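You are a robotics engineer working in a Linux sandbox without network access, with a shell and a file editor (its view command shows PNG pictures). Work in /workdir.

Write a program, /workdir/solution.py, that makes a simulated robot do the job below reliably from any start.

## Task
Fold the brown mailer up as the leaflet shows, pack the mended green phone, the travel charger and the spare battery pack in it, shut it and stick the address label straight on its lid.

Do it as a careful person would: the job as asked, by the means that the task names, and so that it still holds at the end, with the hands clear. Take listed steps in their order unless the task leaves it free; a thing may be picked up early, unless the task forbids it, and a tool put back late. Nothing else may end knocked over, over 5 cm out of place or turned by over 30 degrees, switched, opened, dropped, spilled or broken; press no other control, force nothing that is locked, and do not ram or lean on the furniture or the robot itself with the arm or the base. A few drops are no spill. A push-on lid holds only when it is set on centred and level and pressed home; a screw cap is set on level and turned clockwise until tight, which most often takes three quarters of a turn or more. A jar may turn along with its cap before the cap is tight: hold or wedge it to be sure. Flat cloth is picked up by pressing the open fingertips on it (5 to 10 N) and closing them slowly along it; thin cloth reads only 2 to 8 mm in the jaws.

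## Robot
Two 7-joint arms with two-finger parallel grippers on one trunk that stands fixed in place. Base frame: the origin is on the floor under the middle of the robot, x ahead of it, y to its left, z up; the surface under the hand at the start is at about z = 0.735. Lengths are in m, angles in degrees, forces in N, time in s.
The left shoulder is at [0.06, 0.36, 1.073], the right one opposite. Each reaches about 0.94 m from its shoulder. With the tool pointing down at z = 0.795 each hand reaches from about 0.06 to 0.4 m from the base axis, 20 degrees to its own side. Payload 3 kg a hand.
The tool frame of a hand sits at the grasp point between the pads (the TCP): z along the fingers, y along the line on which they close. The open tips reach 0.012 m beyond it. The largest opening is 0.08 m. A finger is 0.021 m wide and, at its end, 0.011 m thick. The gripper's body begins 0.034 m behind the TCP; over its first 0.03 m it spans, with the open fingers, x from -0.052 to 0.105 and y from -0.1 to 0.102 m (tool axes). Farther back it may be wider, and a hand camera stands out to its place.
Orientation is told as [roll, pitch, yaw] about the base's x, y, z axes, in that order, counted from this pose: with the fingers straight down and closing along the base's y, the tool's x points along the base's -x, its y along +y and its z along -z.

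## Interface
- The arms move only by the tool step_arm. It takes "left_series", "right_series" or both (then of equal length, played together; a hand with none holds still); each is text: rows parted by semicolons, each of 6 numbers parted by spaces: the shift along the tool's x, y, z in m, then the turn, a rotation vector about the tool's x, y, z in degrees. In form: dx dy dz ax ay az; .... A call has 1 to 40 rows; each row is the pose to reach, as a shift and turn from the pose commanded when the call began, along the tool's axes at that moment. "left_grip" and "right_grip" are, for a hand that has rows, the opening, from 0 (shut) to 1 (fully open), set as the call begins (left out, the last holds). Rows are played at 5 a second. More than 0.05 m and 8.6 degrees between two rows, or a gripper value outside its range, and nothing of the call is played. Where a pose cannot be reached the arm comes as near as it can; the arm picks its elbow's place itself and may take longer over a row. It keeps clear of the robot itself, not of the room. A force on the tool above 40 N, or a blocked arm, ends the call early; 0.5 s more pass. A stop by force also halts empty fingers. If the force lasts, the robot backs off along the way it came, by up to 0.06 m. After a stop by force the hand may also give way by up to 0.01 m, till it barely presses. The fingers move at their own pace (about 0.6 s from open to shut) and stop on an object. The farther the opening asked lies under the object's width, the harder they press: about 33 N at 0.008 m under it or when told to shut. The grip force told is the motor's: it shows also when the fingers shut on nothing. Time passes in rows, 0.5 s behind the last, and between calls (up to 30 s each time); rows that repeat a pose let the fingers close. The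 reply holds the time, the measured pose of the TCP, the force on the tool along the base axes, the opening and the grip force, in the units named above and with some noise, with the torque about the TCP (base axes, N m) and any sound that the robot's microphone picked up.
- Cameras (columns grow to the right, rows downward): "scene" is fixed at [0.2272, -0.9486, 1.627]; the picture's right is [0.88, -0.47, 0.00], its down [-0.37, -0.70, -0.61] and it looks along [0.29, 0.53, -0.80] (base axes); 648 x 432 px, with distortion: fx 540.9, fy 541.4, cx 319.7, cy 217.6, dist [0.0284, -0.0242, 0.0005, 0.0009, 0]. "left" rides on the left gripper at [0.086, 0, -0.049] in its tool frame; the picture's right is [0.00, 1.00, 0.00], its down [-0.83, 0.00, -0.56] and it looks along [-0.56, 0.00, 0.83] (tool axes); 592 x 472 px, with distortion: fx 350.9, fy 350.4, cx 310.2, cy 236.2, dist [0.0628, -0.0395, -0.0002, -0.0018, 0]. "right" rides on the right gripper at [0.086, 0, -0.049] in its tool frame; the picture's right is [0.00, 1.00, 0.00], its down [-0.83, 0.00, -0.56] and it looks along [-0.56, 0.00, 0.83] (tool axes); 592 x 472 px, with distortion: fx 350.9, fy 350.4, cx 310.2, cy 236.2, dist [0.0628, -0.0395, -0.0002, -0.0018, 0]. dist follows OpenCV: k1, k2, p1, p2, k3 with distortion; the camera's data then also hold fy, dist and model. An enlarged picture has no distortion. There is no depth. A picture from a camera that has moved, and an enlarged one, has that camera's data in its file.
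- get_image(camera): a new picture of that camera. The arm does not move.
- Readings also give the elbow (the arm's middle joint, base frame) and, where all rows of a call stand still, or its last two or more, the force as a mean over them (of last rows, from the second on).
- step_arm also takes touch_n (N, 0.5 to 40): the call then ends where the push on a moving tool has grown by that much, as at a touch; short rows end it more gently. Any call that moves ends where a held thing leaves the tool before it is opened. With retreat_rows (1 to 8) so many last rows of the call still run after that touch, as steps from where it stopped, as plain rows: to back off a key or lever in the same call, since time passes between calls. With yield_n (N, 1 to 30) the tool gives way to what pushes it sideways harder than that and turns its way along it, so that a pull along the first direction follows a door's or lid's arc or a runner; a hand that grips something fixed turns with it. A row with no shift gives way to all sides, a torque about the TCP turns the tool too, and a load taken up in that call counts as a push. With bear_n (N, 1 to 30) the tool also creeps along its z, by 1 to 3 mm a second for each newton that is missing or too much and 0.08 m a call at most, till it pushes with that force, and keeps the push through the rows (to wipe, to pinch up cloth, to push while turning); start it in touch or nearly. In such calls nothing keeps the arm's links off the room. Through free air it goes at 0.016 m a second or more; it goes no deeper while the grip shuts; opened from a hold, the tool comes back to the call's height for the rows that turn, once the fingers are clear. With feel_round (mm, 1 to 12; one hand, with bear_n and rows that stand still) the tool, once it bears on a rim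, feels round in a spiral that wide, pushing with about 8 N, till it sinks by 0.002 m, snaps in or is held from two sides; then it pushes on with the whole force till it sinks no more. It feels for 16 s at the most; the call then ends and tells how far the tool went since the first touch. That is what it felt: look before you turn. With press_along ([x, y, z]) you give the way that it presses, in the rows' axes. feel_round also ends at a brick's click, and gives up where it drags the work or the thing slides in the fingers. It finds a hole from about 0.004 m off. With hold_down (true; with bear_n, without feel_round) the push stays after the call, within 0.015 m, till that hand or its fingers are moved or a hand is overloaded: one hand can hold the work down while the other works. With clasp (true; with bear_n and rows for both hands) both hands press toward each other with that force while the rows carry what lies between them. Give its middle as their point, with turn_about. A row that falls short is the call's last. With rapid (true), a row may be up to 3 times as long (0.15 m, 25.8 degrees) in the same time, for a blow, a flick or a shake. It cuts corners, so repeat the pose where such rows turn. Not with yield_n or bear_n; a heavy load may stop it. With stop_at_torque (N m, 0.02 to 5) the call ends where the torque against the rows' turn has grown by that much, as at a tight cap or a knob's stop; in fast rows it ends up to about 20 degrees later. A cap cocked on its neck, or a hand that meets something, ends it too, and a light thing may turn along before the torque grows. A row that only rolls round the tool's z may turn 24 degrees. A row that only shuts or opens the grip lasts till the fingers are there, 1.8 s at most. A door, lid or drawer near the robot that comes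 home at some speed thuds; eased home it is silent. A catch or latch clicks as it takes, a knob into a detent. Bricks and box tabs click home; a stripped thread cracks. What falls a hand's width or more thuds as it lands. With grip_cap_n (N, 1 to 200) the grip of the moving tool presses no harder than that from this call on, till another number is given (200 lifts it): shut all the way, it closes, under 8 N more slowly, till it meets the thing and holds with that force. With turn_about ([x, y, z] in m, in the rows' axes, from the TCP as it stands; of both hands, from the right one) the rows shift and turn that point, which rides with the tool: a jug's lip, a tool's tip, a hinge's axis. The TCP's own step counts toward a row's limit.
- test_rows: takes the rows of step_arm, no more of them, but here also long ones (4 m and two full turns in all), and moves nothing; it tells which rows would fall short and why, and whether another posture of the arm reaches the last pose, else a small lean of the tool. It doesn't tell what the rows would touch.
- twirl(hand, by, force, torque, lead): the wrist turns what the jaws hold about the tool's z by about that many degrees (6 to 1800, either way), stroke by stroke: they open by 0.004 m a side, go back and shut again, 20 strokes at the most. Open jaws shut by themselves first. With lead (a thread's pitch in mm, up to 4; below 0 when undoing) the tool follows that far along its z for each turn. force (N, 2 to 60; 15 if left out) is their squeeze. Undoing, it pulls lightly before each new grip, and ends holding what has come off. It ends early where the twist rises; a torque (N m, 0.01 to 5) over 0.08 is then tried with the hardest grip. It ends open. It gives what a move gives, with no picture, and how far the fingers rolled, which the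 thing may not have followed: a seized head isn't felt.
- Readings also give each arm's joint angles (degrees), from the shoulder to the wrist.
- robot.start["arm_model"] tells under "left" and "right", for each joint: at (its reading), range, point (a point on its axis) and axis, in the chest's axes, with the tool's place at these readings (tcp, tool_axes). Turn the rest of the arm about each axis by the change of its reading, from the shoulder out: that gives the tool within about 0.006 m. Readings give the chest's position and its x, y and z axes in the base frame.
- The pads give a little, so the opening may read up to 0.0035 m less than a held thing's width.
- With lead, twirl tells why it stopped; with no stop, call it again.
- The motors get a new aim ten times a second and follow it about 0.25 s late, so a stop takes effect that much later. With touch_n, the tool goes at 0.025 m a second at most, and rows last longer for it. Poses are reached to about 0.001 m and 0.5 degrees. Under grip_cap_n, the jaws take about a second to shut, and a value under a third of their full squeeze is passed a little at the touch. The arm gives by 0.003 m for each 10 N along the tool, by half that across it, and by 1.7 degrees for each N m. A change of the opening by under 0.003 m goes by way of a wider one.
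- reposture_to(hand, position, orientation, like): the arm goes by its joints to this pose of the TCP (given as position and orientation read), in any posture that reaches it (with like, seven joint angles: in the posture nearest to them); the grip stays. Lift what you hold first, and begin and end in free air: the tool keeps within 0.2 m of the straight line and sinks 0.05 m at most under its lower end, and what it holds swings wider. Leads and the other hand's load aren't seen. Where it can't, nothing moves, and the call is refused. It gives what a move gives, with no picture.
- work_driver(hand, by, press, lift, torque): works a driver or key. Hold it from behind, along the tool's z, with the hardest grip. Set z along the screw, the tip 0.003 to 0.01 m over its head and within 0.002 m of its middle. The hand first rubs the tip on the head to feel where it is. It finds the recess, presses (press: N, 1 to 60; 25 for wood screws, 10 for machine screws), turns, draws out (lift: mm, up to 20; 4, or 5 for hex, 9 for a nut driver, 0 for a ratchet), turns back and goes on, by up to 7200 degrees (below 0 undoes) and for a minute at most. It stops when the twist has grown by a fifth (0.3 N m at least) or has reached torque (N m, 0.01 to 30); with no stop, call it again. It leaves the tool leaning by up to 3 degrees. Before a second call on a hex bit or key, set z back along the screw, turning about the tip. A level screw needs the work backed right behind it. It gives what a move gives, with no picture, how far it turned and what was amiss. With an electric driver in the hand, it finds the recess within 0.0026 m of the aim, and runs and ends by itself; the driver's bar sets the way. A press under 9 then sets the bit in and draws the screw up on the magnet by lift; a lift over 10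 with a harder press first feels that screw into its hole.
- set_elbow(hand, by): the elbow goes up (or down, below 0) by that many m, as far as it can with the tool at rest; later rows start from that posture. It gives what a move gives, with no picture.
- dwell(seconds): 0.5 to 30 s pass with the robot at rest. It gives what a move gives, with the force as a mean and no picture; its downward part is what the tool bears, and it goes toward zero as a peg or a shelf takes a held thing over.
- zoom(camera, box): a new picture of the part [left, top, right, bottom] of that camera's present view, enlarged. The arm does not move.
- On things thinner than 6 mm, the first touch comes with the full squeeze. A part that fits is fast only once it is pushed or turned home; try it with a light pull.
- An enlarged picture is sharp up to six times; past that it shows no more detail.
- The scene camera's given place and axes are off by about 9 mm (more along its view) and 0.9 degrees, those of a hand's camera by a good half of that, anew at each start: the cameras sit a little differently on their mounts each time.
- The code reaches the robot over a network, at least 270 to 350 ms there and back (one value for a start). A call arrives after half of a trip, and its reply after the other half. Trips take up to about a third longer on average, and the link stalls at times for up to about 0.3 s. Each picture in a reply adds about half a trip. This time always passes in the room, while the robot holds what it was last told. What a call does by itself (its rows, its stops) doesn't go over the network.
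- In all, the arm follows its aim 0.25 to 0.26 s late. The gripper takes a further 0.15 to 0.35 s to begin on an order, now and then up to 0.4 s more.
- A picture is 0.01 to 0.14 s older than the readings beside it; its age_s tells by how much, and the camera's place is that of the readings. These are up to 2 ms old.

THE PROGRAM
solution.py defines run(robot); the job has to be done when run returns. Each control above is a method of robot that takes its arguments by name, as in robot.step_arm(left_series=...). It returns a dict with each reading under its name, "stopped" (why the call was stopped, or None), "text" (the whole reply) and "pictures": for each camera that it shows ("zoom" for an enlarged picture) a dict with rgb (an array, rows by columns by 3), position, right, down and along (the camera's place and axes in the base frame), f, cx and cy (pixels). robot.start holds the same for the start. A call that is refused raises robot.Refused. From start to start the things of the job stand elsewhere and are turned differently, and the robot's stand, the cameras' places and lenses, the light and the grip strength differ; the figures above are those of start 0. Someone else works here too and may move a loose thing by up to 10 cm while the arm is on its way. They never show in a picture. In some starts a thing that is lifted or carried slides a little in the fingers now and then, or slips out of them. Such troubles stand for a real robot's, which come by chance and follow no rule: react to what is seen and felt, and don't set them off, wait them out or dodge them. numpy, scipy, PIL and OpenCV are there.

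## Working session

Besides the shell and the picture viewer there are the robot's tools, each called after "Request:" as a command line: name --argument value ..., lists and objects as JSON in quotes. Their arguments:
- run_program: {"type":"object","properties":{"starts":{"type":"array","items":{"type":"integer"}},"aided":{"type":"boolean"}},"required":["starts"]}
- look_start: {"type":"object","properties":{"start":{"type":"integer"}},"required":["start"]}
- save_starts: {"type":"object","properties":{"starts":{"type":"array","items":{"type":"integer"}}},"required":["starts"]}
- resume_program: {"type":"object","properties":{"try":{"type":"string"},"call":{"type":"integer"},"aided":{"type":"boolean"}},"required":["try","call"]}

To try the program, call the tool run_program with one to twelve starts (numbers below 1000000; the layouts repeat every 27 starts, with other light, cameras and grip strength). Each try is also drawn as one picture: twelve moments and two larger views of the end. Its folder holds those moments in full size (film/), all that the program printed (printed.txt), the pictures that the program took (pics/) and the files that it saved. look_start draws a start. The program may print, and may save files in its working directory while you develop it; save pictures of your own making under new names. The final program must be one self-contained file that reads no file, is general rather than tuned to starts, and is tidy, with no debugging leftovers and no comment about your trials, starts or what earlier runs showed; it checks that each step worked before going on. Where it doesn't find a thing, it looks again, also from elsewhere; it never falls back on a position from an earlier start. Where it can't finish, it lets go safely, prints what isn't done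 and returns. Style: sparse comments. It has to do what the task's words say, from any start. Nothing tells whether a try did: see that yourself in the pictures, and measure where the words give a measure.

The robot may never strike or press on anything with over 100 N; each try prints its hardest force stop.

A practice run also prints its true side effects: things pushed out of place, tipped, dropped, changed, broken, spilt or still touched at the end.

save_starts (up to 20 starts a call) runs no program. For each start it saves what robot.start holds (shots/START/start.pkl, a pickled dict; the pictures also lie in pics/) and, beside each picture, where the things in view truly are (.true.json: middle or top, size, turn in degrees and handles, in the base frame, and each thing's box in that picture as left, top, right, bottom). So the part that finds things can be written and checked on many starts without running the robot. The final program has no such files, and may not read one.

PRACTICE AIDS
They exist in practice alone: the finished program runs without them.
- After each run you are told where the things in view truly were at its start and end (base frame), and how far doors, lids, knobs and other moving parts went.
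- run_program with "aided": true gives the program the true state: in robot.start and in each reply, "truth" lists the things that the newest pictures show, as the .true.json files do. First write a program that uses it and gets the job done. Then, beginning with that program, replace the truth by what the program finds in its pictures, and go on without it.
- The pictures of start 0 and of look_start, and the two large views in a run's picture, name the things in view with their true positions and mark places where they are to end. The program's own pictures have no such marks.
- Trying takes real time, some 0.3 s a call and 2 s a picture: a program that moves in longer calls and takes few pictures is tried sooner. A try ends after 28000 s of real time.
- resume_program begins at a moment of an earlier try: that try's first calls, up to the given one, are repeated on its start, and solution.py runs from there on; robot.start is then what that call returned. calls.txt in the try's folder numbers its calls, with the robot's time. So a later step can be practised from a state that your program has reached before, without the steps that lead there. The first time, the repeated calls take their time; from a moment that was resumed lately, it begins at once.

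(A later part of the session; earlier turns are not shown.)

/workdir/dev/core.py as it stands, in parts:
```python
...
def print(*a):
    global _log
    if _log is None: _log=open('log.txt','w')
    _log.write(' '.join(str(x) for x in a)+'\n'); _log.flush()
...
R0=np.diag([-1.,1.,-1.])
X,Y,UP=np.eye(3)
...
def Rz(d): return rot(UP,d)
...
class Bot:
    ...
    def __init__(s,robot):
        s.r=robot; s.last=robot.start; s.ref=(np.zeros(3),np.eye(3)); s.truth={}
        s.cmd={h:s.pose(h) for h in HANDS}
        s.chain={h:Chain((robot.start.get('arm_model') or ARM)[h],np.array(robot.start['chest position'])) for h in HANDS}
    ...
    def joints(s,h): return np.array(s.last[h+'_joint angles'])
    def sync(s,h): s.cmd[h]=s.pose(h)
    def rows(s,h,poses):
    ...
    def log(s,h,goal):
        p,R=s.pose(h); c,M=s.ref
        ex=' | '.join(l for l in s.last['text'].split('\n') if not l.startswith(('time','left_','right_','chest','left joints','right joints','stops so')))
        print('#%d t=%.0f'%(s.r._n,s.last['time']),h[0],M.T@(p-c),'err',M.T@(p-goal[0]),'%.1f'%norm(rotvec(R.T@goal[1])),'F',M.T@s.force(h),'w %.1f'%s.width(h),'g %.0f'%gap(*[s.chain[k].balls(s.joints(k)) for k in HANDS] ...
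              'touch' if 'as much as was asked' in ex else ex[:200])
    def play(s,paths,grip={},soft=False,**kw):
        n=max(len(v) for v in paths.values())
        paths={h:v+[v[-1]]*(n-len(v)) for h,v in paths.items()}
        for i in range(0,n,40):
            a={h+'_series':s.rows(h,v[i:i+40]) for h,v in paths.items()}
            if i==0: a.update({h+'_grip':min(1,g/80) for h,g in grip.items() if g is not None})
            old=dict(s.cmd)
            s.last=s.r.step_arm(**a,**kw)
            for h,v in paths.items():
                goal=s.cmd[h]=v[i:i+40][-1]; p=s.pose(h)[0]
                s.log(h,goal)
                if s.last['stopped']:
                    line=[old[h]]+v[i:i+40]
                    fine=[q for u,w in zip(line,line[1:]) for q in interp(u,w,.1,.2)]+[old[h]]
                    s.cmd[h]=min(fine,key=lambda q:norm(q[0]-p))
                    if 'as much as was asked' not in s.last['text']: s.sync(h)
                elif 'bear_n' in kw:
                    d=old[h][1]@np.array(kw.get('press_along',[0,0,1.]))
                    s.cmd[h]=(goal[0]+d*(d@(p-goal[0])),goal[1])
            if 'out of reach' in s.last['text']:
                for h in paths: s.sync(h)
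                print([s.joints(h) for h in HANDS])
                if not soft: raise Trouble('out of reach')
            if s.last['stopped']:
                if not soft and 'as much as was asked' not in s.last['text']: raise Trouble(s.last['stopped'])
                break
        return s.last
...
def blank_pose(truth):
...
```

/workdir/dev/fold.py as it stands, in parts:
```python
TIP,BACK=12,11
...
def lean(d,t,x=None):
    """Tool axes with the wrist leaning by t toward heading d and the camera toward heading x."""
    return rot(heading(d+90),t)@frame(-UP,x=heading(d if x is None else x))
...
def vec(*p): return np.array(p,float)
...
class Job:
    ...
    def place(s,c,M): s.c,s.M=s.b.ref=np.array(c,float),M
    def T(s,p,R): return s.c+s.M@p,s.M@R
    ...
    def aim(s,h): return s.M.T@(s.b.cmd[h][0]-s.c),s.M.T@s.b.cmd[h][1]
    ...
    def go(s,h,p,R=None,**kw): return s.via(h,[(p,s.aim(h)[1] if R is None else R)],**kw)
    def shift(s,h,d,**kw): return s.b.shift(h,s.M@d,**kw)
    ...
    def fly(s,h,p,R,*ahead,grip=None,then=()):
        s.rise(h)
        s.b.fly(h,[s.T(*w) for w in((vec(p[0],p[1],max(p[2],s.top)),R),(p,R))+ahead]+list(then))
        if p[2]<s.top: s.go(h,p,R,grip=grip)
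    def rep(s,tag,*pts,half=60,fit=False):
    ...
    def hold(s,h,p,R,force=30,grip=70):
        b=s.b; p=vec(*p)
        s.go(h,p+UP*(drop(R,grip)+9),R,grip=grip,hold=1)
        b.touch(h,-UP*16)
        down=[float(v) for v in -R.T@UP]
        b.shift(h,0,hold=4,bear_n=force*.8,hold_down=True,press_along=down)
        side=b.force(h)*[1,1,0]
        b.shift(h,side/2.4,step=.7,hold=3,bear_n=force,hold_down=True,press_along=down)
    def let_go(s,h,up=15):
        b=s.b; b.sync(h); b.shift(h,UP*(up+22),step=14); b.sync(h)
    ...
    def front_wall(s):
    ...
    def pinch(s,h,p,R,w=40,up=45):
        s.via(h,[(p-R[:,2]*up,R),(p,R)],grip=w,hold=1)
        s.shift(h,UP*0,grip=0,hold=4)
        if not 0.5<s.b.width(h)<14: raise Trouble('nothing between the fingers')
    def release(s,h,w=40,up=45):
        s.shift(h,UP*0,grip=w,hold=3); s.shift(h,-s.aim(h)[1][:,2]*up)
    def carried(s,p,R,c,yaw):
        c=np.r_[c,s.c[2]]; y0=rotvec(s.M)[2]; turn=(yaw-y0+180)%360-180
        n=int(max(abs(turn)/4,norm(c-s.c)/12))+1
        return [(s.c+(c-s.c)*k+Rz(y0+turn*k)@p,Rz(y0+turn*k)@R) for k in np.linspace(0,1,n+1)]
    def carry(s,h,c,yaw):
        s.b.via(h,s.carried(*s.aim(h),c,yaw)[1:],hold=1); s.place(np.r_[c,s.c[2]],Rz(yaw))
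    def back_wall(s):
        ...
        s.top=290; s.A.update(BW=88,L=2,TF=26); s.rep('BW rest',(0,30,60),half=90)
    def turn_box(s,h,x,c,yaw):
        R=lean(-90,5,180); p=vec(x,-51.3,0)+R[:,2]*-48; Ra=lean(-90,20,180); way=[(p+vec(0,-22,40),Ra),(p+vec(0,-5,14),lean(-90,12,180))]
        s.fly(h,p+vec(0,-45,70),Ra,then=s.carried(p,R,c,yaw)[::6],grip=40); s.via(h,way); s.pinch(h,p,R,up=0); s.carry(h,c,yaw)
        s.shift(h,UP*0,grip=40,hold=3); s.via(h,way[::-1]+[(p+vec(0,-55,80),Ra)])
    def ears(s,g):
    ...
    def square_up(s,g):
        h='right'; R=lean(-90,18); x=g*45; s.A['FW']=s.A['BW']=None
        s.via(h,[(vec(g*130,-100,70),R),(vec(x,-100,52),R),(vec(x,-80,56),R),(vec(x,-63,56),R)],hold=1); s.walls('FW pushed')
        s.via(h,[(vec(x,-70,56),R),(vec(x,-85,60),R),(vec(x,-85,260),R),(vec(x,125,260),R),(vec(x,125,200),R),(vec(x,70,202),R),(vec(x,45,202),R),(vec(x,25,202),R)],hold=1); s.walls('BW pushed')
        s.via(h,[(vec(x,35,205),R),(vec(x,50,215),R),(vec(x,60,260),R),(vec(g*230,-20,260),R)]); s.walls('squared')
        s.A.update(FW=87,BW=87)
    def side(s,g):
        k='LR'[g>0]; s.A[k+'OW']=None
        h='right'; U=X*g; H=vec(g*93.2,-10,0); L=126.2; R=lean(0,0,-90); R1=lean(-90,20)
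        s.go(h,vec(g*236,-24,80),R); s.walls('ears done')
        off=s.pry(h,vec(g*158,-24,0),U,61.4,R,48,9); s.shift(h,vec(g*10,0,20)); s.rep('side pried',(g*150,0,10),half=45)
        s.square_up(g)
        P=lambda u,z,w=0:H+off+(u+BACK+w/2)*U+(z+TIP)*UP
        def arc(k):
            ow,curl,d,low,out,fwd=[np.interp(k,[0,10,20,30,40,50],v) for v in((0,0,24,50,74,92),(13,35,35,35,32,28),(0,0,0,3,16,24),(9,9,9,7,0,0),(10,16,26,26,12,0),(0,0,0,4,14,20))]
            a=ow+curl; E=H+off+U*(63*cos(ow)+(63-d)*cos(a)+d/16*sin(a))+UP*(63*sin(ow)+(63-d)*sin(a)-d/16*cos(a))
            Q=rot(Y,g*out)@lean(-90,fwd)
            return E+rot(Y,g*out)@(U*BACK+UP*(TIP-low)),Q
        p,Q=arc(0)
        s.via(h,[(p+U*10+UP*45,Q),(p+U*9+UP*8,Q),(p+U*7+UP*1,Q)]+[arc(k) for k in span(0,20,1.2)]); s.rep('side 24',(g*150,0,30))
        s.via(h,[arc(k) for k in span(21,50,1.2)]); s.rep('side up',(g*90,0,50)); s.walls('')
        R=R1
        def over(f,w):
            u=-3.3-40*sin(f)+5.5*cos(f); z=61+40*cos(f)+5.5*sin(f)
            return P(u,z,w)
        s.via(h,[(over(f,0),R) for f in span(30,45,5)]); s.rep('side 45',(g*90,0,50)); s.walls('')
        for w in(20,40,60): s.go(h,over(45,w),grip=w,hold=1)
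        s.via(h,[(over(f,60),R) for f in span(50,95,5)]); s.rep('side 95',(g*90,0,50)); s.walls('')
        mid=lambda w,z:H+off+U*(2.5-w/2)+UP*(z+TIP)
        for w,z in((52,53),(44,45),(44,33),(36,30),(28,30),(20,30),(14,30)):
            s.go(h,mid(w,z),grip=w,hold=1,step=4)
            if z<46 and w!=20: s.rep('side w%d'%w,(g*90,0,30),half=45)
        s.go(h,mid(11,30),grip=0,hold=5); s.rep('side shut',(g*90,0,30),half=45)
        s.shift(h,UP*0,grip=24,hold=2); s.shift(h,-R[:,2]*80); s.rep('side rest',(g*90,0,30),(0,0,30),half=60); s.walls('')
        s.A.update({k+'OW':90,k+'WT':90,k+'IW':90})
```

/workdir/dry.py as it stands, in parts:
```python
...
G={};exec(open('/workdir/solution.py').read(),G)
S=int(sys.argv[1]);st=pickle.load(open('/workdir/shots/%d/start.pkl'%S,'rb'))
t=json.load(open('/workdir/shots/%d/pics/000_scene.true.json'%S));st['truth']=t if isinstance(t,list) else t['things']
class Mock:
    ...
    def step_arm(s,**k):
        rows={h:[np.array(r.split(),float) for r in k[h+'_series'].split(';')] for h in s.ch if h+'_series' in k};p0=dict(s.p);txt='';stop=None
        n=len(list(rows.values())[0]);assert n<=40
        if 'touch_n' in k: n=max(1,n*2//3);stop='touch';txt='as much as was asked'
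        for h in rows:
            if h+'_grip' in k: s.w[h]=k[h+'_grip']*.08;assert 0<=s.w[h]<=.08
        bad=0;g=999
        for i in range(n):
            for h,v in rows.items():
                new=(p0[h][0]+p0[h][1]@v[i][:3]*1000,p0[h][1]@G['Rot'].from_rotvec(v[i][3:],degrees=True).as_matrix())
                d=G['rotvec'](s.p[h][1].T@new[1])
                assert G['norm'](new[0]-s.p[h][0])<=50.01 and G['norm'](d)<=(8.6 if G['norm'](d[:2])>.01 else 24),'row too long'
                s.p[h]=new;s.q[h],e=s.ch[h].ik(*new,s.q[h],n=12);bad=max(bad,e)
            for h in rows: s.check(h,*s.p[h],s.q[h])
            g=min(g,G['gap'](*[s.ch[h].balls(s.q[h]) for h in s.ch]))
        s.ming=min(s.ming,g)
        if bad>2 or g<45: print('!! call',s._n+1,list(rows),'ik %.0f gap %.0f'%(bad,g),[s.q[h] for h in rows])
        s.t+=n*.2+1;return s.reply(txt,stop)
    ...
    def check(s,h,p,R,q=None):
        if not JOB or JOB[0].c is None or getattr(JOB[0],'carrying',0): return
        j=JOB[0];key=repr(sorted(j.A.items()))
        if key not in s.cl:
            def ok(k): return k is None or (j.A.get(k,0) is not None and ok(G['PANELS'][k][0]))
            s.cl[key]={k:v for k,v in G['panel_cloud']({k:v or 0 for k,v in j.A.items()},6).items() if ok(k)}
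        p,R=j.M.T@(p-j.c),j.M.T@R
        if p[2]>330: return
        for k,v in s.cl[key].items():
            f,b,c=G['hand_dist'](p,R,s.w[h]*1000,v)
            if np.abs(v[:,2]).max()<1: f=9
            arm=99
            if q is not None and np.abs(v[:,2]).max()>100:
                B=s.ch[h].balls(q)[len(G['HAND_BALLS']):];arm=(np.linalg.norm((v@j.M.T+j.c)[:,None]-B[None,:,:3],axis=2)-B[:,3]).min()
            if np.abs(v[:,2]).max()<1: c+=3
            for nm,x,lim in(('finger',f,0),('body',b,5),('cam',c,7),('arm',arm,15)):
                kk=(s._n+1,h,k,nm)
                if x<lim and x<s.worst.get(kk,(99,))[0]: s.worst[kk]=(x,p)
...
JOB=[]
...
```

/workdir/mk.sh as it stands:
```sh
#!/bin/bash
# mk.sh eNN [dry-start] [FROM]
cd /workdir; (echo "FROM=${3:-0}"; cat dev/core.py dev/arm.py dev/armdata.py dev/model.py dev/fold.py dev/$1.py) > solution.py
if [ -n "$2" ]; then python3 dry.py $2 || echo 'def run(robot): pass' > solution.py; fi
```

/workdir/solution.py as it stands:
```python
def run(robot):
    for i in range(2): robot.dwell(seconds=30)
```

Request:
run_program --starts '[7,0,1,2]' --aided true

```text
start 7: the program ran to its end; ended at 62 s after 2 calls; force stops 0; side effects: none; picture: runs/072_start7/film.png
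truly, at the start (base frame, m): brown mailer middle [0.547, -0.282, 0.738], turned 132.0 degrees; mended green phone middle [0.558, -0.632, 0.743], turned 1.0 degrees; brown mailer inside top [0.544, -0.285, 0.74], turned 132.0 degrees; travel charger middle [0.399, -0.657, 0.745], turned 134.0 degrees; spare battery pack middle [0.644, -0.739, 0.743], turned 92.0 degrees; address label middle [0.466, 0.021, 0.81], turned -95.0 degrees; brown mailer right front ear middle [0.533, -0.145, 0.738], turned to -0.0 degrees (shut 90.0, open 0.0); label feeder middle [0.509, 0.017, 0.772], turned -95.0 degrees; brown mailer front wall middle [0.608, -0.228, 0.738], turned to 0.0 degrees (shut 90.0, open 0.0); brown mailer left lid wing middle [0.495, -0.468, 0.738], turned to 0.0 degrees (shut 90.0, open 0.0); brown mailer right outer wall middle [0.465, -0.189, 0.738], turned to -0.0 degrees (shut 90.0, open 0.0); brown mailer tuck flap middle [0.368, -0.441, 0.738], turned to -0.0 degrees (shut 90.0, open 0.0); brown mailer right wall top middle [0.442, -0.164, 0.738], turned to -0.0 degrees (shut 90.0, open 0.0); brown mailer lid middle [0.425, -0.39, 0.738], turned to -0.0 degrees (shut 90.0, open 0.0); brown mailer right inner wall middle [0.421, -0.139, 0.738], turned to -0.0 degrees (shut 90.0, open 0.0); brown mailer left back ear middle [0.561, -0.42, 0.738], turned to 0.0 degrees (shut 90.0, open 0.0)
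truly, at the end (base frame, m): brown mailer middle [0.547, -0.282, 0.738], turned 132.0 degrees; mended green phone middle [0.558, -0.632, 0.743], turned 1.0 degrees; brown mailer inside top [0.544, -0.285, 0.74], turned 132.0 degrees; travel charger middle [0.399, -0.657, 0.745], turned 134.0 degrees; spare battery pack middle [0.644, -0.739, 0.743], turned 92.0 degrees; address label middle [0.466, 0.021, 0.81], turned -95.0 degrees; brown mailer right front ear middle [0.533, -0.145, 0.738], turned to -0.0 degrees (shut 90.0, open 0.0); label feeder middle [0.509, 0.017, 0.772], turned -95.0 degrees; brown mailer front wall middle [0.608, -0.228, 0.738], turned to 0.0 degrees (shut 90.0, open 0.0); brown mailer left lid wing middle [0.495, -0.468, 0.738], turned to 0.0 degrees (shut 90.0, open 0.0); brown mailer right outer wall middle [0.465, -0.189, 0.738], turned to -0.0 degrees (shut 90.0, open 0.0); brown mailer tuck flap middle [0.368, -0.441, 0.738], turned to -0.0 degrees (shut 90.0, open 0.0); brown mailer right wall top middle [0.442, -0.164, 0.738], turned to -0.0 degrees (shut 90.0, open 0.0); brown mailer lid middle [0.425, -0.39, 0.738], turned to -0.0 degrees (shut 90.0, open 0.0); brown mailer right inner wall middle [0.421, -0.139, 0.738], turned to -0.0 degrees (shut 90.0, open 0.0); brown mailer left back ear middle [0.561, -0.42, 0.738], turned to 0.0 degrees (shut 90.0, open 0.0)
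truly, parts that move: brown mailer right front ear turns from 90 (shut) to 0 (open) degrees: -0 at the start, -0 to -0 on the way, -0 at the end; brown mailer front wall turns from 90 (shut) to 0 (open) degrees: 0 at the start, 0 to 0 on the way, 0 at the end; brown mailer left lid wing turns from 90 (shut) to 0 (open) degrees: 0 at the start, 0 to 0 on the way, 0 at the end; brown mailer right outer wall turns from 90 (shut) to 0 (open) degrees: -0 at the start, -0 to -0 on the way, -0 at the end; brown mailer tuck flap turns from 90 (shut) to 0 (open) degrees: -0 at the start, -0 to -0 on the way, -0 at the end; brown mailer right wall top turns from 90 (shut) to 0 (open) degrees: -0 at the start, -0 to -0 on the way, -0 at the end; brown mailer lid turns from 90 (shut) to 0 (open) degrees: -0 at the start, -0 to -0 on the way, -0 at the end; brown mailer right inner wall turns from 90 (shut) to 0 (open) degrees: -0 at the start, -0 to -0 on the way, -0 at the end

start 0: the program ran to its end; ended at 62 s after 2 calls; force stops 0; side effects: none; picture: runs/072_start0/film.png
truly, at the start (base frame, m): brown mailer middle [0.656, -0.478, 0.739], turned 29.0 degrees; mended green phone middle [0.542, -0.722, 0.743], turned -79.0 degrees; brown mailer inside top [0.654, -0.475, 0.74], turned 29.0 degrees; travel charger middle [0.598, -0.63, 0.75], turned -175.0 degrees; spare battery pack middle [0.654, -0.727, 0.743], turned 80.0 degrees; address label middle [0.533, -0.034, 0.81], turned -89.0 degrees; label feeder middle [0.576, -0.034, 0.772], turned -89.0 degrees; coin motor middle [0.167, -0.73, 0.745], turned -180.0 degrees; earpiece middle [0.167, -0.79, 0.745], turned -180.0 degrees; front camera middle [0.117, -0.79, 0.745], turned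 -180.0 degrees; charging board middle [0.117, -0.73, 0.745], turned -180.0 degrees; thumb nut middle [0.49, 0.105, 0.744], turned 90.0 degrees; main board middle [0.107, -0.668, 0.745], turned 180.0 degrees; thumb nut middle [0.565, 0.105, 0.744], turned 90.0 degrees; orange battery middle [0.092, -0.875, 0.746], turned -180.0 degrees; brown mailer tuck flap middle [0.539, -0.27, 0.739], turned to 0.0 degrees (shut 90.0, open 0.0)
truly, at the end (base frame, m): brown mailer middle [0.656, -0.478, 0.739], turned 29.0 degrees; mended green phone middle [0.542, -0.722, 0.743], turned -79.0 degrees; brown mailer inside top [0.654, -0.475, 0.74], turned 29.0 degrees; travel charger middle [0.598, -0.63, 0.75], turned -175.0 degrees; spare battery pack middle [0.654, -0.727, 0.743], turned 80.0 degrees; address label middle [0.533, -0.034, 0.81], turned -89.0 degrees; label feeder middle [0.576, -0.034, 0.772], turned -89.0 degrees; coin motor middle [0.167, -0.73, 0.745], turned -180.0 degrees; earpiece middle [0.167, -0.79, 0.745], turned -180.0 degrees; front camera middle [0.117, -0.79, 0.745], turned -180.0 degrees; charging board middle [0.117, -0.73, 0.745], turned -180.0 degrees; thumb nut middle [0.49, 0.105, 0.744], turned 90.0 degrees; main board middle [0.107, -0.668, 0.745], turned 180.0 degrees; thumb nut middle [0.565, 0.105, 0.744], turned 90.0 degrees; orange battery middle [0.092, -0.875, 0.746], turned -180.0 degrees; brown mailer tuck flap middle [0.539, -0.27, 0.739], turned to 0.0 degrees (shut 90.0, open 0.0)
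truly, parts that move: brown mailer tuck flap turns from 90 (shut) to 0 (open) degrees: 0 at the start, 0 to 0 on the way, 0 at the end

start 1: the program ran to its end; ended at 62 s after 2 calls; force stops 0; side effects: none; picture: runs/072_start1/film.png
truly, at the start (base frame, m): brown mailer middle [0.5, -0.385, 0.738], turned 130.0 degrees; mended green phone middle [0.437, -0.705, 0.743], turned 26.0 degrees; brown mailer inside top [0.497, -0.387, 0.74], turned 130.0 degrees; travel charger middle [0.576, -0.642, 0.745], turned -149.0 degrees; spare battery pack middle [0.824, -0.61, 0.743], turned 66.0 degrees; address label middle [0.523, 0.015, 0.81], turned -90.0 degrees; label feeder middle [0.566, 0.015, 0.772], turned -90.0 degrees; brown mailer right front ear middle [0.488, -0.247, 0.738], turned to -0.0 degrees (shut 90.0, open 0.0); brown mailer lid middle [0.376, -0.49, 0.738], turned to -0.0 degrees (shut 90.0, open 0.0); brown mailer right inner wall middle [0.376, -0.239, 0.738], turned to -0.0 degrees (shut 90.0, open 0.0); brown mailer back wall middle [0.437, -0.438, 0.738], turned to -0.0 degrees (shut 90.0, open 0.0); brown mailer right lid wing middle [0.308, -0.411, 0.738], turned to -0.0 degrees (shut 90.0, open 0.0); brown mailer right wall top middle [0.397, -0.264, 0.738], turned to -0.0 degrees (shut 90.0, open 0.0); brown mailer right back ear middle [0.365, -0.351, 0.738], turned to 0.0 degrees (shut 90.0, open 0.0); brown mailer tuck flap middle [0.318, -0.54, 0.738], turned to -0.0 degrees (shut 90.0, open 0.0); brown mailer right outer wall middle [0.419, -0.29, 0.738], turned to -0.0 degrees (shut 90.0, open 0.0)
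truly, at the end (base frame, m): brown mailer middle [0.5, -0.385, 0.738], turned 130.0 degrees; mended green phone middle [0.437, -0.705, 0.743], turned 26.0 degrees; brown mailer inside top [0.497, -0.387, 0.74], turned 130.0 degrees; travel charger middle [0.576, -0.642, 0.745], turned -149.0 degrees; spare battery pack middle [0.824, -0.61, 0.743], turned 66.0 degrees; address label middle [0.523, 0.015, 0.81], turned -90.0 degrees; label feeder middle [0.566, 0.015, 0.772], turned -90.0 degrees; brown mailer right front ear middle [0.488, -0.247, 0.738], turned to -0.0 degrees (shut 90.0, open 0.0); brown mailer lid middle [0.376, -0.49, 0.738], turned to -0.0 degrees (shut 90.0, open 0.0); brown mailer right inner wall middle [0.376, -0.239, 0.738], turned to -0.0 degrees (shut 90.0, open 0.0); brown mailer back wall middle [0.437, -0.438, 0.738], turned to -0.0 degrees (shut 90.0, open 0.0); brown mailer right lid wing middle [0.308, -0.411, 0.738], turned to -0.0 degrees (shut 90.0, open 0.0); brown mailer right wall top middle [0.397, -0.264, 0.738], turned to -0.0 degrees (shut 90.0, open 0.0); brown mailer right back ear middle [0.365, -0.351, 0.738], turned to 0.0 degrees (shut 90.0, open 0.0); brown mailer tuck flap middle [0.318, -0.54, 0.738], turned to -0.0 degrees (shut 90.0, open 0.0); brown mailer right outer wall middle [0.419, -0.29, 0.738], turned to -0.0 degrees (shut 90.0, open 0.0)
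truly, parts that move: brown mailer right front ear turns from 90 (shut) to 0 (open) degrees: -0 at the start, -0 to -0 on the way, -0 at the end; brown mailer lid turns from 90 (shut) to 0 (open) degrees: -0 at the start, -0 to -0 on the way, -0 at the end; brown mailer right inner wall turns from 90 (shut) to 0 (open) degrees: -0 at the start, -0 to -0 on the way, -0 at the end; brown mailer back wall turns from 90 (shut) to 0 (open) degrees: -0 at the start, -0 to -0 on the way, -0 at the end; brown mailer right lid wing turns from 90 (shut) to 0 (open) degrees: -0 at the start, -0 to -0 on the way, -0 at the end; brown mailer right wall top turns from 90 (shut) to 0 (open) degrees: -0 at the start, -0 to -0 on the way, -0 at the end; brown mailer right back ear turns from 90 (shut) to 0 (open) degrees: 0 at the start, 0 to 0 on the way, 0 at the end; brown mailer tuck flap turns from 90 (shut) to 0 (open) degrees: -0 at the start, -0 to -0 on the way, -0 at the end

start 2: the program ran to its end; ended at 62 s after 2 calls; force stops 0; side effects: none; picture: runs/072_start2/film.png
truly, at the start (base frame, m): brown mailer middle [0.556, -0.543, 0.739], turned -31.0 degrees; mended green phone middle [0.422, -0.592, 0.747], turned -109.0 degrees; brown mailer inside top [0.558, -0.539, 0.74], turned -31.0 degrees; travel charger middle [0.43, -0.713, 0.745], turned 131.0 degrees; spare battery pack middle [0.787, -0.601, 0.746], turned -107.0 degrees; address label middle [0.523, 0.015, 0.81], turned -90.0 degrees; label feeder middle [0.566, 0.015, 0.772], turned -90.0 degrees; brown mailer left inner wall middle [0.392, -0.445, 0.739], turned to -0.0 degrees (shut 90.0, open 0.0); brown mailer left wall top middle [0.42, -0.462, 0.739], turned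 to -0.0 degrees (shut 90.0, open 0.0); brown mailer left front ear middle [0.418, -0.554, 0.739], turned to 0.6 degrees (shut 90.0, open 0.0); brown mailer left outer wall middle [0.449, -0.479, 0.739], turned to -0.1 degrees (shut 90.0, open 0.0); thumb nut middle [0.515, 0.155, 0.744], turned 90.0 degrees; brown mailer left lid wing middle [0.55, -0.35, 0.739], turned to -0.0 degrees (shut 90.0, open 0.0); brown mailer left back ear middle [0.501, -0.416, 0.739], turned to -0.0 degrees (shut 90.0, open 0.0); brown mailer tuck flap middle [0.678, -0.337, 0.739], turned to -0.0 degrees (shut 90.0, open 0.0); pressure plate middle [0.655, 0.17, 0.749], turned -90.0 degrees
truly, at the end (base frame, m): brown mailer middle [0.556, -0.543, 0.739], turned -31.0 degrees; mended green phone middle [0.422, -0.592, 0.747], turned -109.0 degrees; brown mailer inside top [0.558, -0.539, 0.74], turned -31.0 degrees; travel charger middle [0.43, -0.713, 0.745], turned 131.0 degrees; spare battery pack middle [0.787, -0.601, 0.746], turned -107.0 degrees; address label middle [0.523, 0.015, 0.81], turned -90.0 degrees; label feeder middle [0.566, 0.015, 0.772], turned -90.0 degrees; brown mailer left inner wall middle [0.392, -0.445, 0.739], turned to -0.0 degrees (shut 90.0, open 0.0); brown mailer left wall top middle [0.42, -0.462, 0.739], turned to -0.0 degrees (shut 90.0, open 0.0); brown mailer left front ear middle [0.418, -0.554, 0.739], turned to 0.6 degrees (shut 90.0, open 0.0); brown mailer left outer wall middle [0.449, -0.479, 0.739], turned to -0.1 degrees (shut 90.0, open 0.0); thumb nut middle [0.515, 0.155, 0.744], turned 90.0 degrees; brown mailer left lid wing middle [0.55, -0.35, 0.739], turned to -0.0 degrees (shut 90.0, open 0.0); brown mailer left back ear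 middle [0.501, -0.416, 0.739], turned to -0.0 degrees (shut 90.0, open 0.0); brown mailer tuck flap middle [0.678, -0.337, 0.739], turned to -0.0 degrees (shut 90.0, open 0.0); pressure plate middle [0.655, 0.17, 0.749], turned -90.0 degrees
truly, parts that move: brown mailer left inner wall turns from 90 (shut) to 0 (open) degrees: -0 at the start, -0 to -0 on the way, -0 at the end; brown mailer left wall top turns from 90 (shut) to 0 (open) degrees: -0 at the start, -0 to -0 on the way, -0 at the end; brown mailer left front ear turns from 90 (shut) to 0 (open) degrees: 0.6 at the start, 0.6 to 0.6 on the way, 0.6 at the end; brown mailer left outer wall turns from 90 (shut) to 0 (open) degrees: -0.1 at the start, -0.1 to -0.1 on the way, -0.1 at the end; brown mailer left lid wing turns from 90 (shut) to 0 (open) degrees: -0 at the start, -0 to -0 on the way, -0 at the end; brown mailer left back ear turns from 90 (shut) to 0 (open) degrees: -0 at the start, -0 to -0 on the way, -0 at the end; brown mailer tuck flap turns from 90 (shut) to 0 (open) degrees: -0 at the start, -0 to -0 on the way, -0 at the end
```

```bash
cd /workdir; echo $(( $(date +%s) - $(cat tmp/t0) )); cat tmp/top.txt; ls -ld --time-style=full-iso runs/07[2-5]*/film.png runs/07[2-5]*/pics/000_scene.png
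```

```text
82
top - 12:40:16 up  5:39,  0 users,  load average: 0.06, 0.01, 0.00
Tasks: 88 total, 1 running, 87 sleep, 0 d-sleep, 0 stopped, 0 zombie
%Cpu(s):  2.3 us,  2.3 sy,  0.0 ni, 90.9 id,  2.3 wa,  0.0 hi,  0.0 si,  2.3 st 
MiB Mem :   3987.3 total,   3674.5 free,    363.0 used,    144.3 buff/cache     
MiB Swap:      0.0 total,      0.0 free,      0.0 used.   3624.2 avail Mem 

  PID USER      PR  NI    VIRT    RES    SHR S  %CPU  %MEM     TIME+ COMMAND
    1 root      10 -10   72076  16412   9996 S   0.0   0.4   1:09.46 process_a+
    2 root      20   0       0      0      0 S   0.0   0.0   0:00.00 kthreadd
    3 root      20   0       0      0      0 S   0.0   0.0   0:00.00 pool_work+
    4 root       0 -20       0      0      0 I   0.0   0.0   0:00.00 kworker/R+
    5 root       0 -20       0      0      0 I   0.0   0.0   0:00.00 kworker/R+
    6 root       0 -20       0      0      0 I   0.0   0.0   0:00.00 kworker/R+
    7 root       0 -20       0      0      0 I   0.0   0.0   0:00.00 kworker/R+
    8 root       0 -20       0      0      0 I   0.0   0.0   0:00.00 kworker/R+
-rw-r--r-- 1 agent agent 1257472 1970-01-01 00:00:00.000000000 +0000 runs/072_start0/film.png
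-rw-r--r-- 1 agent agent  416344 1970-01-01 00:00:00.000000000 +0000 runs/072_start0/pics/000_scene.png
-rw-r--r-- 1 agent agent 1233643 1970-01-01 00:00:00.000000000 +0000 runs/072_start1/film.png
-rw-r--r-- 1 agent agent  409043 1970-01-01 00:00:00.000000000 +0000 runs/072_start1/pics/000_scene.png
-rw-r--r-- 1 agent agent 1207769 1970-01-01 00:00:00.000000000 +0000 runs/072_start2/film.png
-rw-r--r-- 1 agent agent  401578 1970-01-01 00:00:00.000000000 +0000 runs/072_start2/pics/000_scene.png
-rw-r--r-- 1 agent agent 1185386 1970-01-01 00:00:00.000000000 +0000 runs/072_start7/film.png
-rw-r--r-- 1 agent agent  402982 1970-01-01 00:00:00.000000000 +0000 runs/072_start7/pics/000_scene.png
```

```bash
cd /workdir; python3 - <<'E'
import re
s=open('dev/fold.py').read()
i=s.index("        mid=lambda w,z:H+off"); 
s=s[:i]+'''        mid=lambda w,z:H+off*.5+U*(2.3-w/2)+UP*(z+TIP)
        for w,z in((52,53),(44,45),(44,33),(34,31)): s.go(h,mid(w,z),grip=w,hold=1,step=4,soft=True)
        s.rep('side rolled',(g*90,0,30),half=45)
        for attempt in range(3):
            for i in range(3):
                if not s.go(h,mid(11,32),grip=0,hold=5,step=4,soft=True,grip_cap_n=200)['stopped']: break
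            s.shift(h,-UP*18,step=1.5,soft=True,grip_cap_n=10,touch_n=28); s.rep('side pressed',(g*90,0,30),half=45)
            s.shift(h,UP*0,grip=26,hold=3,soft=True,grip_cap_n=200)
            if s.b.heard('click'): break
        s.b.sync(h); s.shift(h,-R[:,2]*70); s.rep('side rest',(g*90,0,30),half=45)
        s.A.update({k+'OW':90,k+'WT':90,k+'IW':90})
'''
s=s.replace("""    def turn_box(s,h,x,c,yaw):
        R=lean(-90,5,180); p=vec(x,-51.3,0)+R[:,2]*-48; Ra=lean(-90,20,180); way=[(p+vec(0,-22,40),Ra),(p+vec(0,-5,14),lean(-90,12,180))]
""","""    def turn_box(s,h,x,c,yaw,cam=180):
        R=lean(-90,5,cam); p=vec(x,-51.3,0)+R[:,2]*-48; Ra=lean(-90,20,cam); way=[(p+vec(0,-22,40),Ra),(p+vec(0,-5,14),lean(-90,12,cam))]
""")
s=s.replace("turn=(yaw-y0+180)%360-180","turn=(yaw-y0+160)%360-160")
s=s.replace("h='right'; U=X*g; H=vec(g*93.2,-10,0); L=126.2; R=lean(0,0,-90); R1=lean(-90,20)","h='right'; U=X*g; H=vec(g*93.2,-10,0); L=126.2; R=lean(0,0,-90); R1=lean(-90,20); s.b.sounds=''")
open('dev/fold.py','w').write(s)
s=open('dev/core.py').read()
s=s.replace("s.truth={}\n        s.cmd","s.truth={}; s.sounds=''\n        s.cmd",1)
s=s.replace("            s.last=s.r.step_arm(**a,**kw)\n","            s.last=s.r.step_arm(**a,**kw); s.sounds+=' '.join(l for l in s.last['text'].split('\\n') if 'heard' in l)\n")
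s=s.replace("    def sync(s,h)","    def heard(s,what): return what in s.sounds\n    def sync(s,h)")
s=s.replace("'stops so')))","'stops so','right joints','left joints')))")
open('dev/core.py','w').write(s)
E
cat > dev/e23.py <<'E'
def run(robot):
    j=Job(robot)
    def s0():
        j.front_wall(); j.rep('FW rest',(0,0,20),half=90,fit=True)
        j.b.shift('right',vec(0,-120,50))
        j.pinch('left',vec(28,-54,47),lean(0,0)); j.carry('left',(550,-240),160); j.release('left')
    def s1():
        j.back_wall()
        j.let_go('left',60); j.b.go('left',vec(400,50,1000),R0)
        j.shift('right',vec(0,40,30))
    def s2():
        j.turn_box('right',-35,(530,-310),90); j.rep('turned',(0,0,20),half=90,fit=True)
        RH=lean(0,30,180)
        j.fly('left',vec(168,0,120),RH); j.hold('left',(168,0,0),RH,grip=60)
    def s3(): j.ears(-1)
    def s4(): j.side(-1)
    def s5():
        j.let_go('left',60); j.b.go('left',vec(400,100,1000),R0)
        j.turn_box('right',0+30,(530,-290),-90,0); j.rep('turned',(0,0,20),half=90,fit=True)
        j.shift('right',vec(120,0,0))
        RH=lean(180,40,0)
        j.fly('left',vec(-120,-8,130),RH); j.hold('left',(-87,-8,63),RH,grip=40)
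    def s6(): j.ears(1)
    def s7(): j.side(1)
    steps=[s0,s1,s2,s3,s4,s5,s6,s7]
    if robot.start['time']<1: j.place(*blank_pose(robot.start['truth'])); k=0
    else: k=FROM; j.place(vec(540,-280,738.5),Rz(0)); j.rep('resumed',(0,0,20),half=130,fit=True)
    if k>0: j.A['FW']=83
    if k>1: j.top=290; j.A.update(BW=87,TF=26)
    if k in(3,4,6,7): RH=j.aim("left")[1]; j.b.sync("left"); j.b.shift("left",0,hold=4,bear_n=30,hold_down=True,press_along=[float(v) for v in -RH.T@UP])
    for i in range(k,len(steps)):
        print('>> STEP',i,'at time',j.b.last['time']); j.rep('',(0,0,20),half=90,fit=True); steps[i]()
E
time ./mk.sh e23 7; cat tmp/log.txt | grep -v '^#' | tail -40
```

```text
!! call 82 ['right'] ik 0 gap 41 [array([ -63.3,   57.2,   60.4,  121.8,  -39.1,   65.3, -144.4])]
!! call 144 ['right'] ik 26 gap 161 [array([ -29.2,  -13.2,    8.7,  140.5, -162. ,  -31. ,   56.1])]
!! call 149 ['right'] ik 0 gap 23 [array([  -4.5,   26.6,   12.1,  131. ,  133.6,    8.8, -137.9])]
!! call 150 ['right'] ik 0 gap 27 [array([ -22. ,    3.2,   14.8,  157.2,   95.4,   17.7, -134.7])]
!! call 153 ['right'] ik 0 gap 39 [array([  2.5,  21.5,  -1.1, 148.4,  61.3,   0.1, -59.7])]
!! call 154 ['right'] ik 0 gap 18 [array([-39.7,  34.5,  46.2, 146.6,  62.5, -26.1, -67.4])]
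!! call 155 ['right'] ik 0 gap 3 [array([-37.1,  35.9,  48.2, 147.2,  63.6, -29.4, -64.6])]
!! call 156 ['right'] ik 0 gap 9 [array([ 29.9,  12.7, -29. , 151.3,  37.8,   9.4, -34.9])]
!! call 167 ['right'] ik 0 gap 12 [array([  16.8,   21.4,   -3.9,  137.4,  143.8,   -4.6, -130.9])]
!! call 168 ['right'] ik 56 gap 13 [array([ -16.1,   17.4,   24.6,  115.6,  162. ,  -31. , -159.6])]
!! call 169 ['right'] ik 79 gap 34 [array([ -68.9,    8.5,   49.3,  119.4,  162. ,  -31. , -200.2])]
!! call 170 ['right'] ik 113 gap 134 [array([ -60.4,   46.2,   44.8,  113. ,  162. ,  -31. , -189.1])]
!! call 171 ['right'] ik 112 gap 17 [array([ -13.9,   20.2,   19. ,  127.6,  150.1,  -15. , -149.5])]
!! call 172 ['right'] ik 0 gap 10 [array([ -10.7,   20.5,   16.8,  127.7,  149.7,  -14.4, -147.7])]
!! call 173 ['right'] ik 0 gap 19 [array([ -13.5,   20.6,   18.2,  127.7,  149.7,  -14.4, -149.2])]
!! call 174 ['right'] ik 0 gap 28 [array([ -16.5,   20.8,   19.8,  127.5,  149.7,  -14.5, -150.9])]
!! call 175 ['right'] ik 0 gap 38 [array([ -19.5,   21.1,   21.4,  127.4,  149.7,  -14.6, -152.5])]
!! call 176 ['right'] ik 0 gap 28 [array([  -7.2,   24. ,   11.3,  127.6,  148.4,  -10.3, -147.5])]
!! call 177 ['right'] ik 0 gap 20 [array([   0.8,   25.1,    5.9,  127.3,  149.9,   -8.9, -145.3])]
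!! call 178 ['right'] ik 0 gap 22 [array([   1.3,   26.2,    4.9,  127.2,  149.7,   -7.8, -145.3])]
!! call 179 ['right'] ik 0 gap 29 [array([   3.4,   27.8,    2.7,  126.9,  150. ,   -6.3, -145.2])]
!! call 180 ['right'] ik 0 gap 31 [array([   2.5,   28. ,    2.9,  126.9,  149.6,   -6. , -145.4])]
!! call 181 ['right'] ik 0 gap 35 [array([  -0.6,   27.8,    4.6,  127. ,  148.3,   -6.1, -145.9])]
!! call 182 ['right'] ik 0 gap 33 [array([   1.3,   29.5,    2.5,  126.6,  148.8,   -4.6, -146. ])]
!! call 183 ['right'] ik 0 gap 33 [array([   1.3,   29.5,    2.5,  126.6,  148.8,   -4.6, -146. ])]
!! call 184 ['right'] ik 0 gap 35 [array([  -0.6,   27.8,    4.6,  127. ,  148.3,   -6.1, -145.9])]
!! call 185 ['right'] ik 0 gap 33 [array([   1.3,   29.5,    2.5,  126.6,  148.8,   -4.6, -146. ])]
!! call 186 ['right'] ik 0 gap 33 [array([   1.3,   29.5,    2.5,  126.6,  148.8,   -4.6, -146. ])]
!! call 187 ['right'] ik 0 gap 35 [array([  -0.6,   27.8,    4.6,  127. ,  148.2,   -6.1, -145.8])]
!! call 188 ['right'] ik 0 gap 33 [array([   1.4,   29.5,    2.5,  126.6,  148.8,   -4.6, -145.9])]
!! call 189 ['right'] ik 0 gap 33 [array([   1.4,   29.5,    2.5,  126.6,  148.8,   -4.6, -145.9])]
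!! call 190 ['right'] ik 0 gap 36 [array([ -11.4,   18.2,   15.9,  132.9,  148. ,  -11.1, -146.7])]
  near left FW finger #27:-3
  near right TF arm #65:-1 #66:-1 #68:0 #82:13 #87:13 #88:11 #89:11 #112:13 #113:11 #114:12 #115:2 #116:2 #117:5 #118:2 #119:2 #120:5 #121:2 #122:2 #130:-0 #131:-0 #149:13 #180:14 #181:14 #182:6 #183:6 #184:9 #185:6 #186:6 #187:9 #188:6 #189:6
  near right FW finger #66:-2 #131:-2
  near right LLW body #80:2 #81:2
  near right LFE finger #111:-1 #113:-2 #114:-5 #115:-5 #117:-5 #118:-5 #120:-5 #121:-5
  near right LFE body #115:-1 #116:-1 #117:2 #118:-1 #119:-1 #120:2 #121:-1 #122:-1
  near left LLW body #140:-13 #141:-20 #142:-20 #143:-20
  near right RLW body #147:3 #148:3
  near right RFE finger #178:-1 #180:-2 #181:-5 #182:-5 #184:-5 #185:-5 #187:-5 #188:-5
  near right RFE body #182:-1 #183:-1 #184:2 #185:-1 #186:-1 #187:2 #188:-1 #189:-1
dry ok gap 3 190 calls 485 s
>> STEP 0 at time 0.0
   q 20 [42.9 48.5  0.3 72.2 -0.3 59.3 -5.2] [42.9 48.5  0.3 72.2 -0.3 59.3 -5.2]
   q 19 [-68.7  22.   66.6 142.2  18.3  23.8 -94.8] [-68.7  22.   66.6 142.2  18.3  23.8 -94.8]
   wall 145.3
>> STEP 1 at time 71.8
   q 4 [-99.9  20.6  75.9 143.1 -34.6  36.9  24. ] [-99.9  20.6  75.9 143.1 -34.6  36.9  24. ]
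   wall 145.0
>> STEP 2 at time 149.59999999999997
   q 19 [ -31.3   40.2   72.    96.1  -46.9   92.5 -110.4] [ -31.3   40.2   72.    96.1  -46.9   92.5 -110.4]
   q 9 [ 43.8  18.1   0.2 107.2  35.3  38.4 109.1] [ 43.8  18.1   0.2 107.2  35.3  38.4 109.1]
>> STEP 3 at time 185.0
   q 9 [-125.4   38.3   99.   132.7   -3.1   63.   -95.2] [-125.4   38.3   99.   132.7   -3.1   63.   -95.2]
>> STEP 4 at time 225.39999999999998
>> STEP 5 at time 310.80000000000007
   q 18 [ 7.  19.1  0.2 96.5  2.4 84.2 96.5] [ 7.  19.1  0.2 96.5  2.4 84.2 96.5]
   q 19 [ 45.7  19.4   0.5 107.2  52.6  33.9  96.3] [ 45.7  19.4   0.5 107.2  52.6  33.9  96.3]
>> STEP 6 at time 359.4000000000001
   q -12 [ -26.3   11.2    0.4  110.8   28.9   81.7 -140.5] [ -26.3   11.2    0.4  110.8   28.9   81.7 -140.5]
>> STEP 7 at time 399.80000000000007
real	0m36.250s
user	0m35.715s
sys	0m0.158s
```

```bash
cd /workdir; cat dev/arm.py; cat tmp/lib.py; cat tmp/ear5.py | head -50
```

```text
def skew(a): return np.array([[0,-a[2],a[1]],[a[2],0,-a[0]],[-a[1],a[0],0]])
HAND_BALLS=np.array([(0,y,-52,19) for y in np.linspace(-84,84,9)]+[(0,y*.93,-78,26 if abs(y)>50 else 32) for y in np.linspace(-84,84,9)]
    +[(0,0,-115,46),(0,0,-140,46),(0,0,-170,46),(0,-62,-120,28),(0,62,-120,28),(92,0,-58,22),(68,0,-75,12),(48,0,-90,12),(-40,0,-52,22),(-40,0,-66,22)])
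class Chain:
    def __init__(s,model,chest):
        s.at=np.array(model['at']);s.lim=np.array(model['range'])
        s.pt=(np.array(model['point'])+chest)*1000;s.ax=np.array([unit(a) for a in model['axis']])
        s.p=(np.array(model['tcp'])+chest)*1000;s.R=np.array(model['tool_axes']).T
        s.K=[skew(a) for a in s.ax];s.KK=[k@k for k in s.K]
    def fk(s,q):
        R=np.eye(3);t=np.zeros(3);P=np.empty((7,3));A=np.empty((7,3))
        for i,d in enumerate(np.radians(q-s.at)):
            P[i]=R@s.pt[i]+t;A[i]=R@s.ax[i]
            R=R@(np.eye(3)+np.sin(d)*s.K[i]+(1-np.cos(d))*s.KK[i]);t=P[i]-R@s.pt[i]
        return R@s.p+t,R@s.R,P,A
    def ik(s,p,R,q,n=40,out=None):
        q=np.array(q,float);lo=s.lim[:,0]+2;hi=s.lim[:,1]-2
        for i in range(n):
            pp,RR,P,A=s.fk(q)
            e=np.r_[p-pp,300*np.radians(rotvec(R@RR.T))]
            J=np.vstack([np.cross(A,pp-P).T,300*A.T])
            if out is not None:
                side=unit(np.cross(UP,P[4]-P[0]))*np.sign(P[0,1])
                e=np.r_[e,.3*(sin(out)*norm(np.cross(unit(P[4]-P[0]),P[3]-P[0]))-side@(P[3]-P[0]))]
                J=np.vstack([J,.3*np.r_[np.cross(A[:3],P[3]-P[:3])@side,0,0,0,0]])
            if norm(e)<.2: break
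            d=J.T@np.linalg.solve(J@J.T+100*np.eye(len(e)),e)
            stuck=((q<=lo)&(d<0))|((q>=hi)&(d>0))
            if stuck.any():
                J[:,stuck]=0;d=J.T@np.linalg.solve(J@J.T+100*np.eye(len(e)),e)
            d=np.degrees(d);d*=min(1,15/np.abs(d).max())
            q=np.clip(q+d,lo,hi)
        return q,norm(e[:6])
    def balls(s,q):
        p,R,P,A=s.fk(q)
        w=P[5];z=R[:,2];k=p-z*207
        ex=[(w,55),(k,50),(k-z*35,50),((w+k)/2,50)]
        up=-A[4] if A[4]@(w-P[3])>0 else A[4]
        side=-A[5]*np.sign(P[0,1])
        ex+=[(w+side*75,55),(w+side*82+up*70,42),(w+side*68+up*140,42),(w-side*15,52)]
        ex+=[(w+up*d,60) for d in(200,260,320)]+[(P[3]+A[3]*d,62) for d in(-60,0,60)]
        return np.vstack([np.c_[p+HAND_BALLS[:,:3]@R.T,HAND_BALLS[:,3]],[np.r_[a,r] for a,r in ex]])
def gap(a,b): return (np.linalg.norm(a[:,None,:3]-b[None,:,:3],axis=2)-a[:,None,3]-b[None,:,3]).min()
import pickle,sys
exec(open('/workdir/dev/core.py').read().replace("def print(*a):","def _p(*a):"))
for f in('arm','armdata','model'): exec(open('/workdir/dev/%s.py'%f).read())
CH={h:Chain(ARM[h],np.array([0,0,1.073])) for h in HANDS}
exec(open('/workdir/tmp/lib.py').read())
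exec(open('/workdir/dev/fold.py').read())
tab=np.array([(x,y,0) for x in range(60,300,8) for y in range(-220,200,8)],float)
for k in(1,-1):
  print(k)
  for e in (-32,-15,0,15,25,35,45,52,60,70,80,90,110,130,152):
    w=0 if k<0 else 76 if e<3 else 60
    p,R=ear_pose(1,k,e,w); me='RBE' if k>0 else 'RFE'; res={}
    for W in(76,88):
        C=panel_cloud({'BW':W,'FW':W+4,'TF':25,'RBE':max(e,-13) if k>0 else 82,'LBE':-13,'RFE':-10 if k>0 else max(e,-10),'LFE':-10},6); C['tab']=tab
        for n,v in C.items():
            if n!='tab' and np.abs(v[:,2]).max()<1: continue
            f,b,c=hand_dist(p,R,w,v)
            if n==me: f=99
            for nm,x in(('f',f),('b',b),('c',c)):
                if x<res.get((n,nm),10): res[n,nm]=x
    print(e,p,' '.join('%s.%s=%.0f'%(*n,v) for n,v in res.items()))
```

```bash
cd /workdir; python3 - <<'E'
s=open('dry.py').read()
s=s.replace("if not JOB or JOB[0].c is None or","if not JOB or getattr(JOB[0],'step',0)<K or JOB[0].c is None or")
s=s.replace("S=int(sys.argv[1])","K=int(os.environ.get('K',0));S=int(sys.argv[1])")
s=s.replace("if bad>2 or g<45:","if (bad>2 or g<45) and getattr(JOB[0],'step',0)>=K:")
s=s.replace("[s.q[h] for h in rows])","*[s.q[h].round().astype(int) for h in rows])")
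open('dry.py','w').write(s)
s=open('dev/e23.py').read()
s=s.replace("print('>> STEP'","j.step=i; print('>> STEP'")
s=s.replace("(530,-290),-90,0)","(610,-290),-90,0)")
s=s.replace("""RH=lean(180,40,0)
        j.fly('left',vec(-120,-8,130),RH); j.hold('left',(-87,-8,63),RH,grip=40)""","""RH=lean(205,40,25)
        j.fly('left',vec(-120,-50,130),RH); j.hold('left',(-86,-36,63),RH,grip=0)""")
open('dev/e23.py','w').write(s)
s=open('dev/fold.py').read()
s=s.replace("R=lean(0,0,-90); R1=lean(-90,20); s.b.sounds=''","R=lean(0,0,-90); tilt=20 if g<0 else 4; R1=lean(-90,tilt); s.b.sounds=''")
s=s.replace("lean(-90,fwd)","lean(-90,fwd*tilt/20)")
s=s.replace("R=lean(-90,18); x=g*45","R=lean(-90,18 if g<0 else 8); x=g*50")
open('dev/fold.py','w').write(s)
E
time K=5 ./mk.sh e23 7
```

```text
!! call 149 ['right'] ik 0 gap 17 [-34  42  39 134  22 -17 -43]
!! call 150 ['right'] ik 0 gap 23 [-78  28  60 155   1  -5 -60]
!! call 155 ['right'] ik 0 gap 26 [  0  29   5 141  22  -9 -19]
!! call 156 ['right'] ik 0 gap 30 [  7  19 -10 138  15  13 -17]
!! call 167 ['right'] ik 0 gap 11 [ 15  22  -9 143  19   8 -12]
!! call 168 ['right'] ik 0 gap 19 [ 31  13 -29 127  10  34  -5]
!! call 171 ['right'] ik 0 gap 13 [ 28  22 -27 132  22  27 -17]
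!! call 172 ['right'] ik 0 gap 5 [ 28  22 -27 131  22  26 -16]
!! call 173 ['right'] ik 0 gap 15 [ 27  22 -27 131  22  26 -17]
!! call 174 ['right'] ik 0 gap 25 [ 26  22 -27 131  23  26 -19]
!! call 175 ['right'] ik 0 gap 35 [ 25  22 -27 131  23  26 -20]
!! call 176 ['right'] ik 0 gap 23 [ 24  26 -24 130  26  23 -21]
!! call 177 ['right'] ik 0 gap 12 [ 26  28 -22 130  27  22 -19]
!! call 178 ['right'] ik 0 gap 14 [ 24  29 -22 130  28  21 -20]
!! call 179 ['right'] ik 0 gap 15 [ 23  31 -20 129  29  20 -21]
!! call 180 ['right'] ik 0 gap 14 [ 23  31 -20 129  30  20 -22]
!! call 181 ['right'] ik 0 gap 15 [ 21  31 -20 129  30  20 -23]
!! call 182 ['right'] ik 0 gap 8 [ 20  32 -19 128  31  19 -24]
!! call 183 ['right'] ik 0 gap 8 [ 20  32 -19 128  31  19 -24]
!! call 184 ['right'] ik 0 gap 12 [ 21  31 -20 129  30  20 -23]
!! call 185 ['right'] ik 0 gap 8 [ 20  32 -19 128  31  19 -24]
!! call 186 ['right'] ik 0 gap 8 [ 20  32 -19 128  31  19 -24]
!! call 187 ['right'] ik 0 gap 11 [ 21  31 -20 129  30  20 -23]
!! call 188 ['right'] ik 0 gap 8 [ 20  33 -19 128  31  19 -24]
!! call 189 ['right'] ik 0 gap 8 [ 20  33 -19 128  31  19 -24]
!! call 190 ['right'] ik 0 gap 19 [ 27  22 -27 132  23  26 -18]
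  near right TF arm #130:-0 #131:-0
  near right FW finger #131:-2
  near left LLW body #140:2 #141:2 #142:2 #143:2
  near right RLW body #147:3 #148:3
  near right TF body #171:4 #172:4 #173:4 #174:4 #175:5 #176:5
  near right RFE finger #178:-1 #180:-2 #181:-5 #182:-5 #184:-5 #185:-5 #187:-5 #188:-5
dry ok gap 5 190 calls 485 s
real	0m14.697s
user	0m14.793s
sys	0m0.076s
```

```bash
cd /workdir; sed -i 's/RH=lean(205,40,25)/RH=lean(200,45,200)/; s/(610,-290),-90,0/(610,-340),-90,0/' dev/e23.py; K=5 ./mk.sh e23 7
```

```text
!! call 149 ['right'] ik 0 gap 21 [-42  42  40 134  20 -14 -46]
!! call 150 ['right'] ik 0 gap 27 [-85  29  61 152   2   0 -67]
!! call 155 ['right'] ik 0 gap 36 [-11  29   8 141  17  -9 -22]
!! call 156 ['right'] ik 0 gap 40 [ -5  19  -4 137  12  14 -20]
!! call 167 ['right'] ik 0 gap 23 [  4  22  -5 143  14   7 -15]
!! call 168 ['right'] ik 0 gap 29 [ 13  12 -16 127   7  34  -8]
!! call 177 ['right'] ik 0 gap 40 [ 11  26 -14 130  18  21 -18]
!! call 178 ['right'] ik 0 gap 41 [ 10  28 -13 130  19  20 -19]
!! call 179 ['right'] ik 0 gap 44 [  9  29 -12 129  19  19 -20]
  near right TF arm #130:-0 #131:-0
  near right FW finger #131:-2
  near left LLW body #140:0 #141:0 #142:0 #143:0
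  near left LWT finger #141:-0 #142:-0 #143:-0
  near left LIW finger #141:-0 #142:-0 #143:-0
  near right RLW body #147:3 #148:3
  near right TF body #171:4 #172:4 #173:4 #174:4 #175:5 #176:5
  near right RFE finger #178:-1 #180:-2 #181:-5 #182:-5 #184:-5 #185:-5 #187:-5 #188:-5
dry ok gap 21 190 calls 485 s
```

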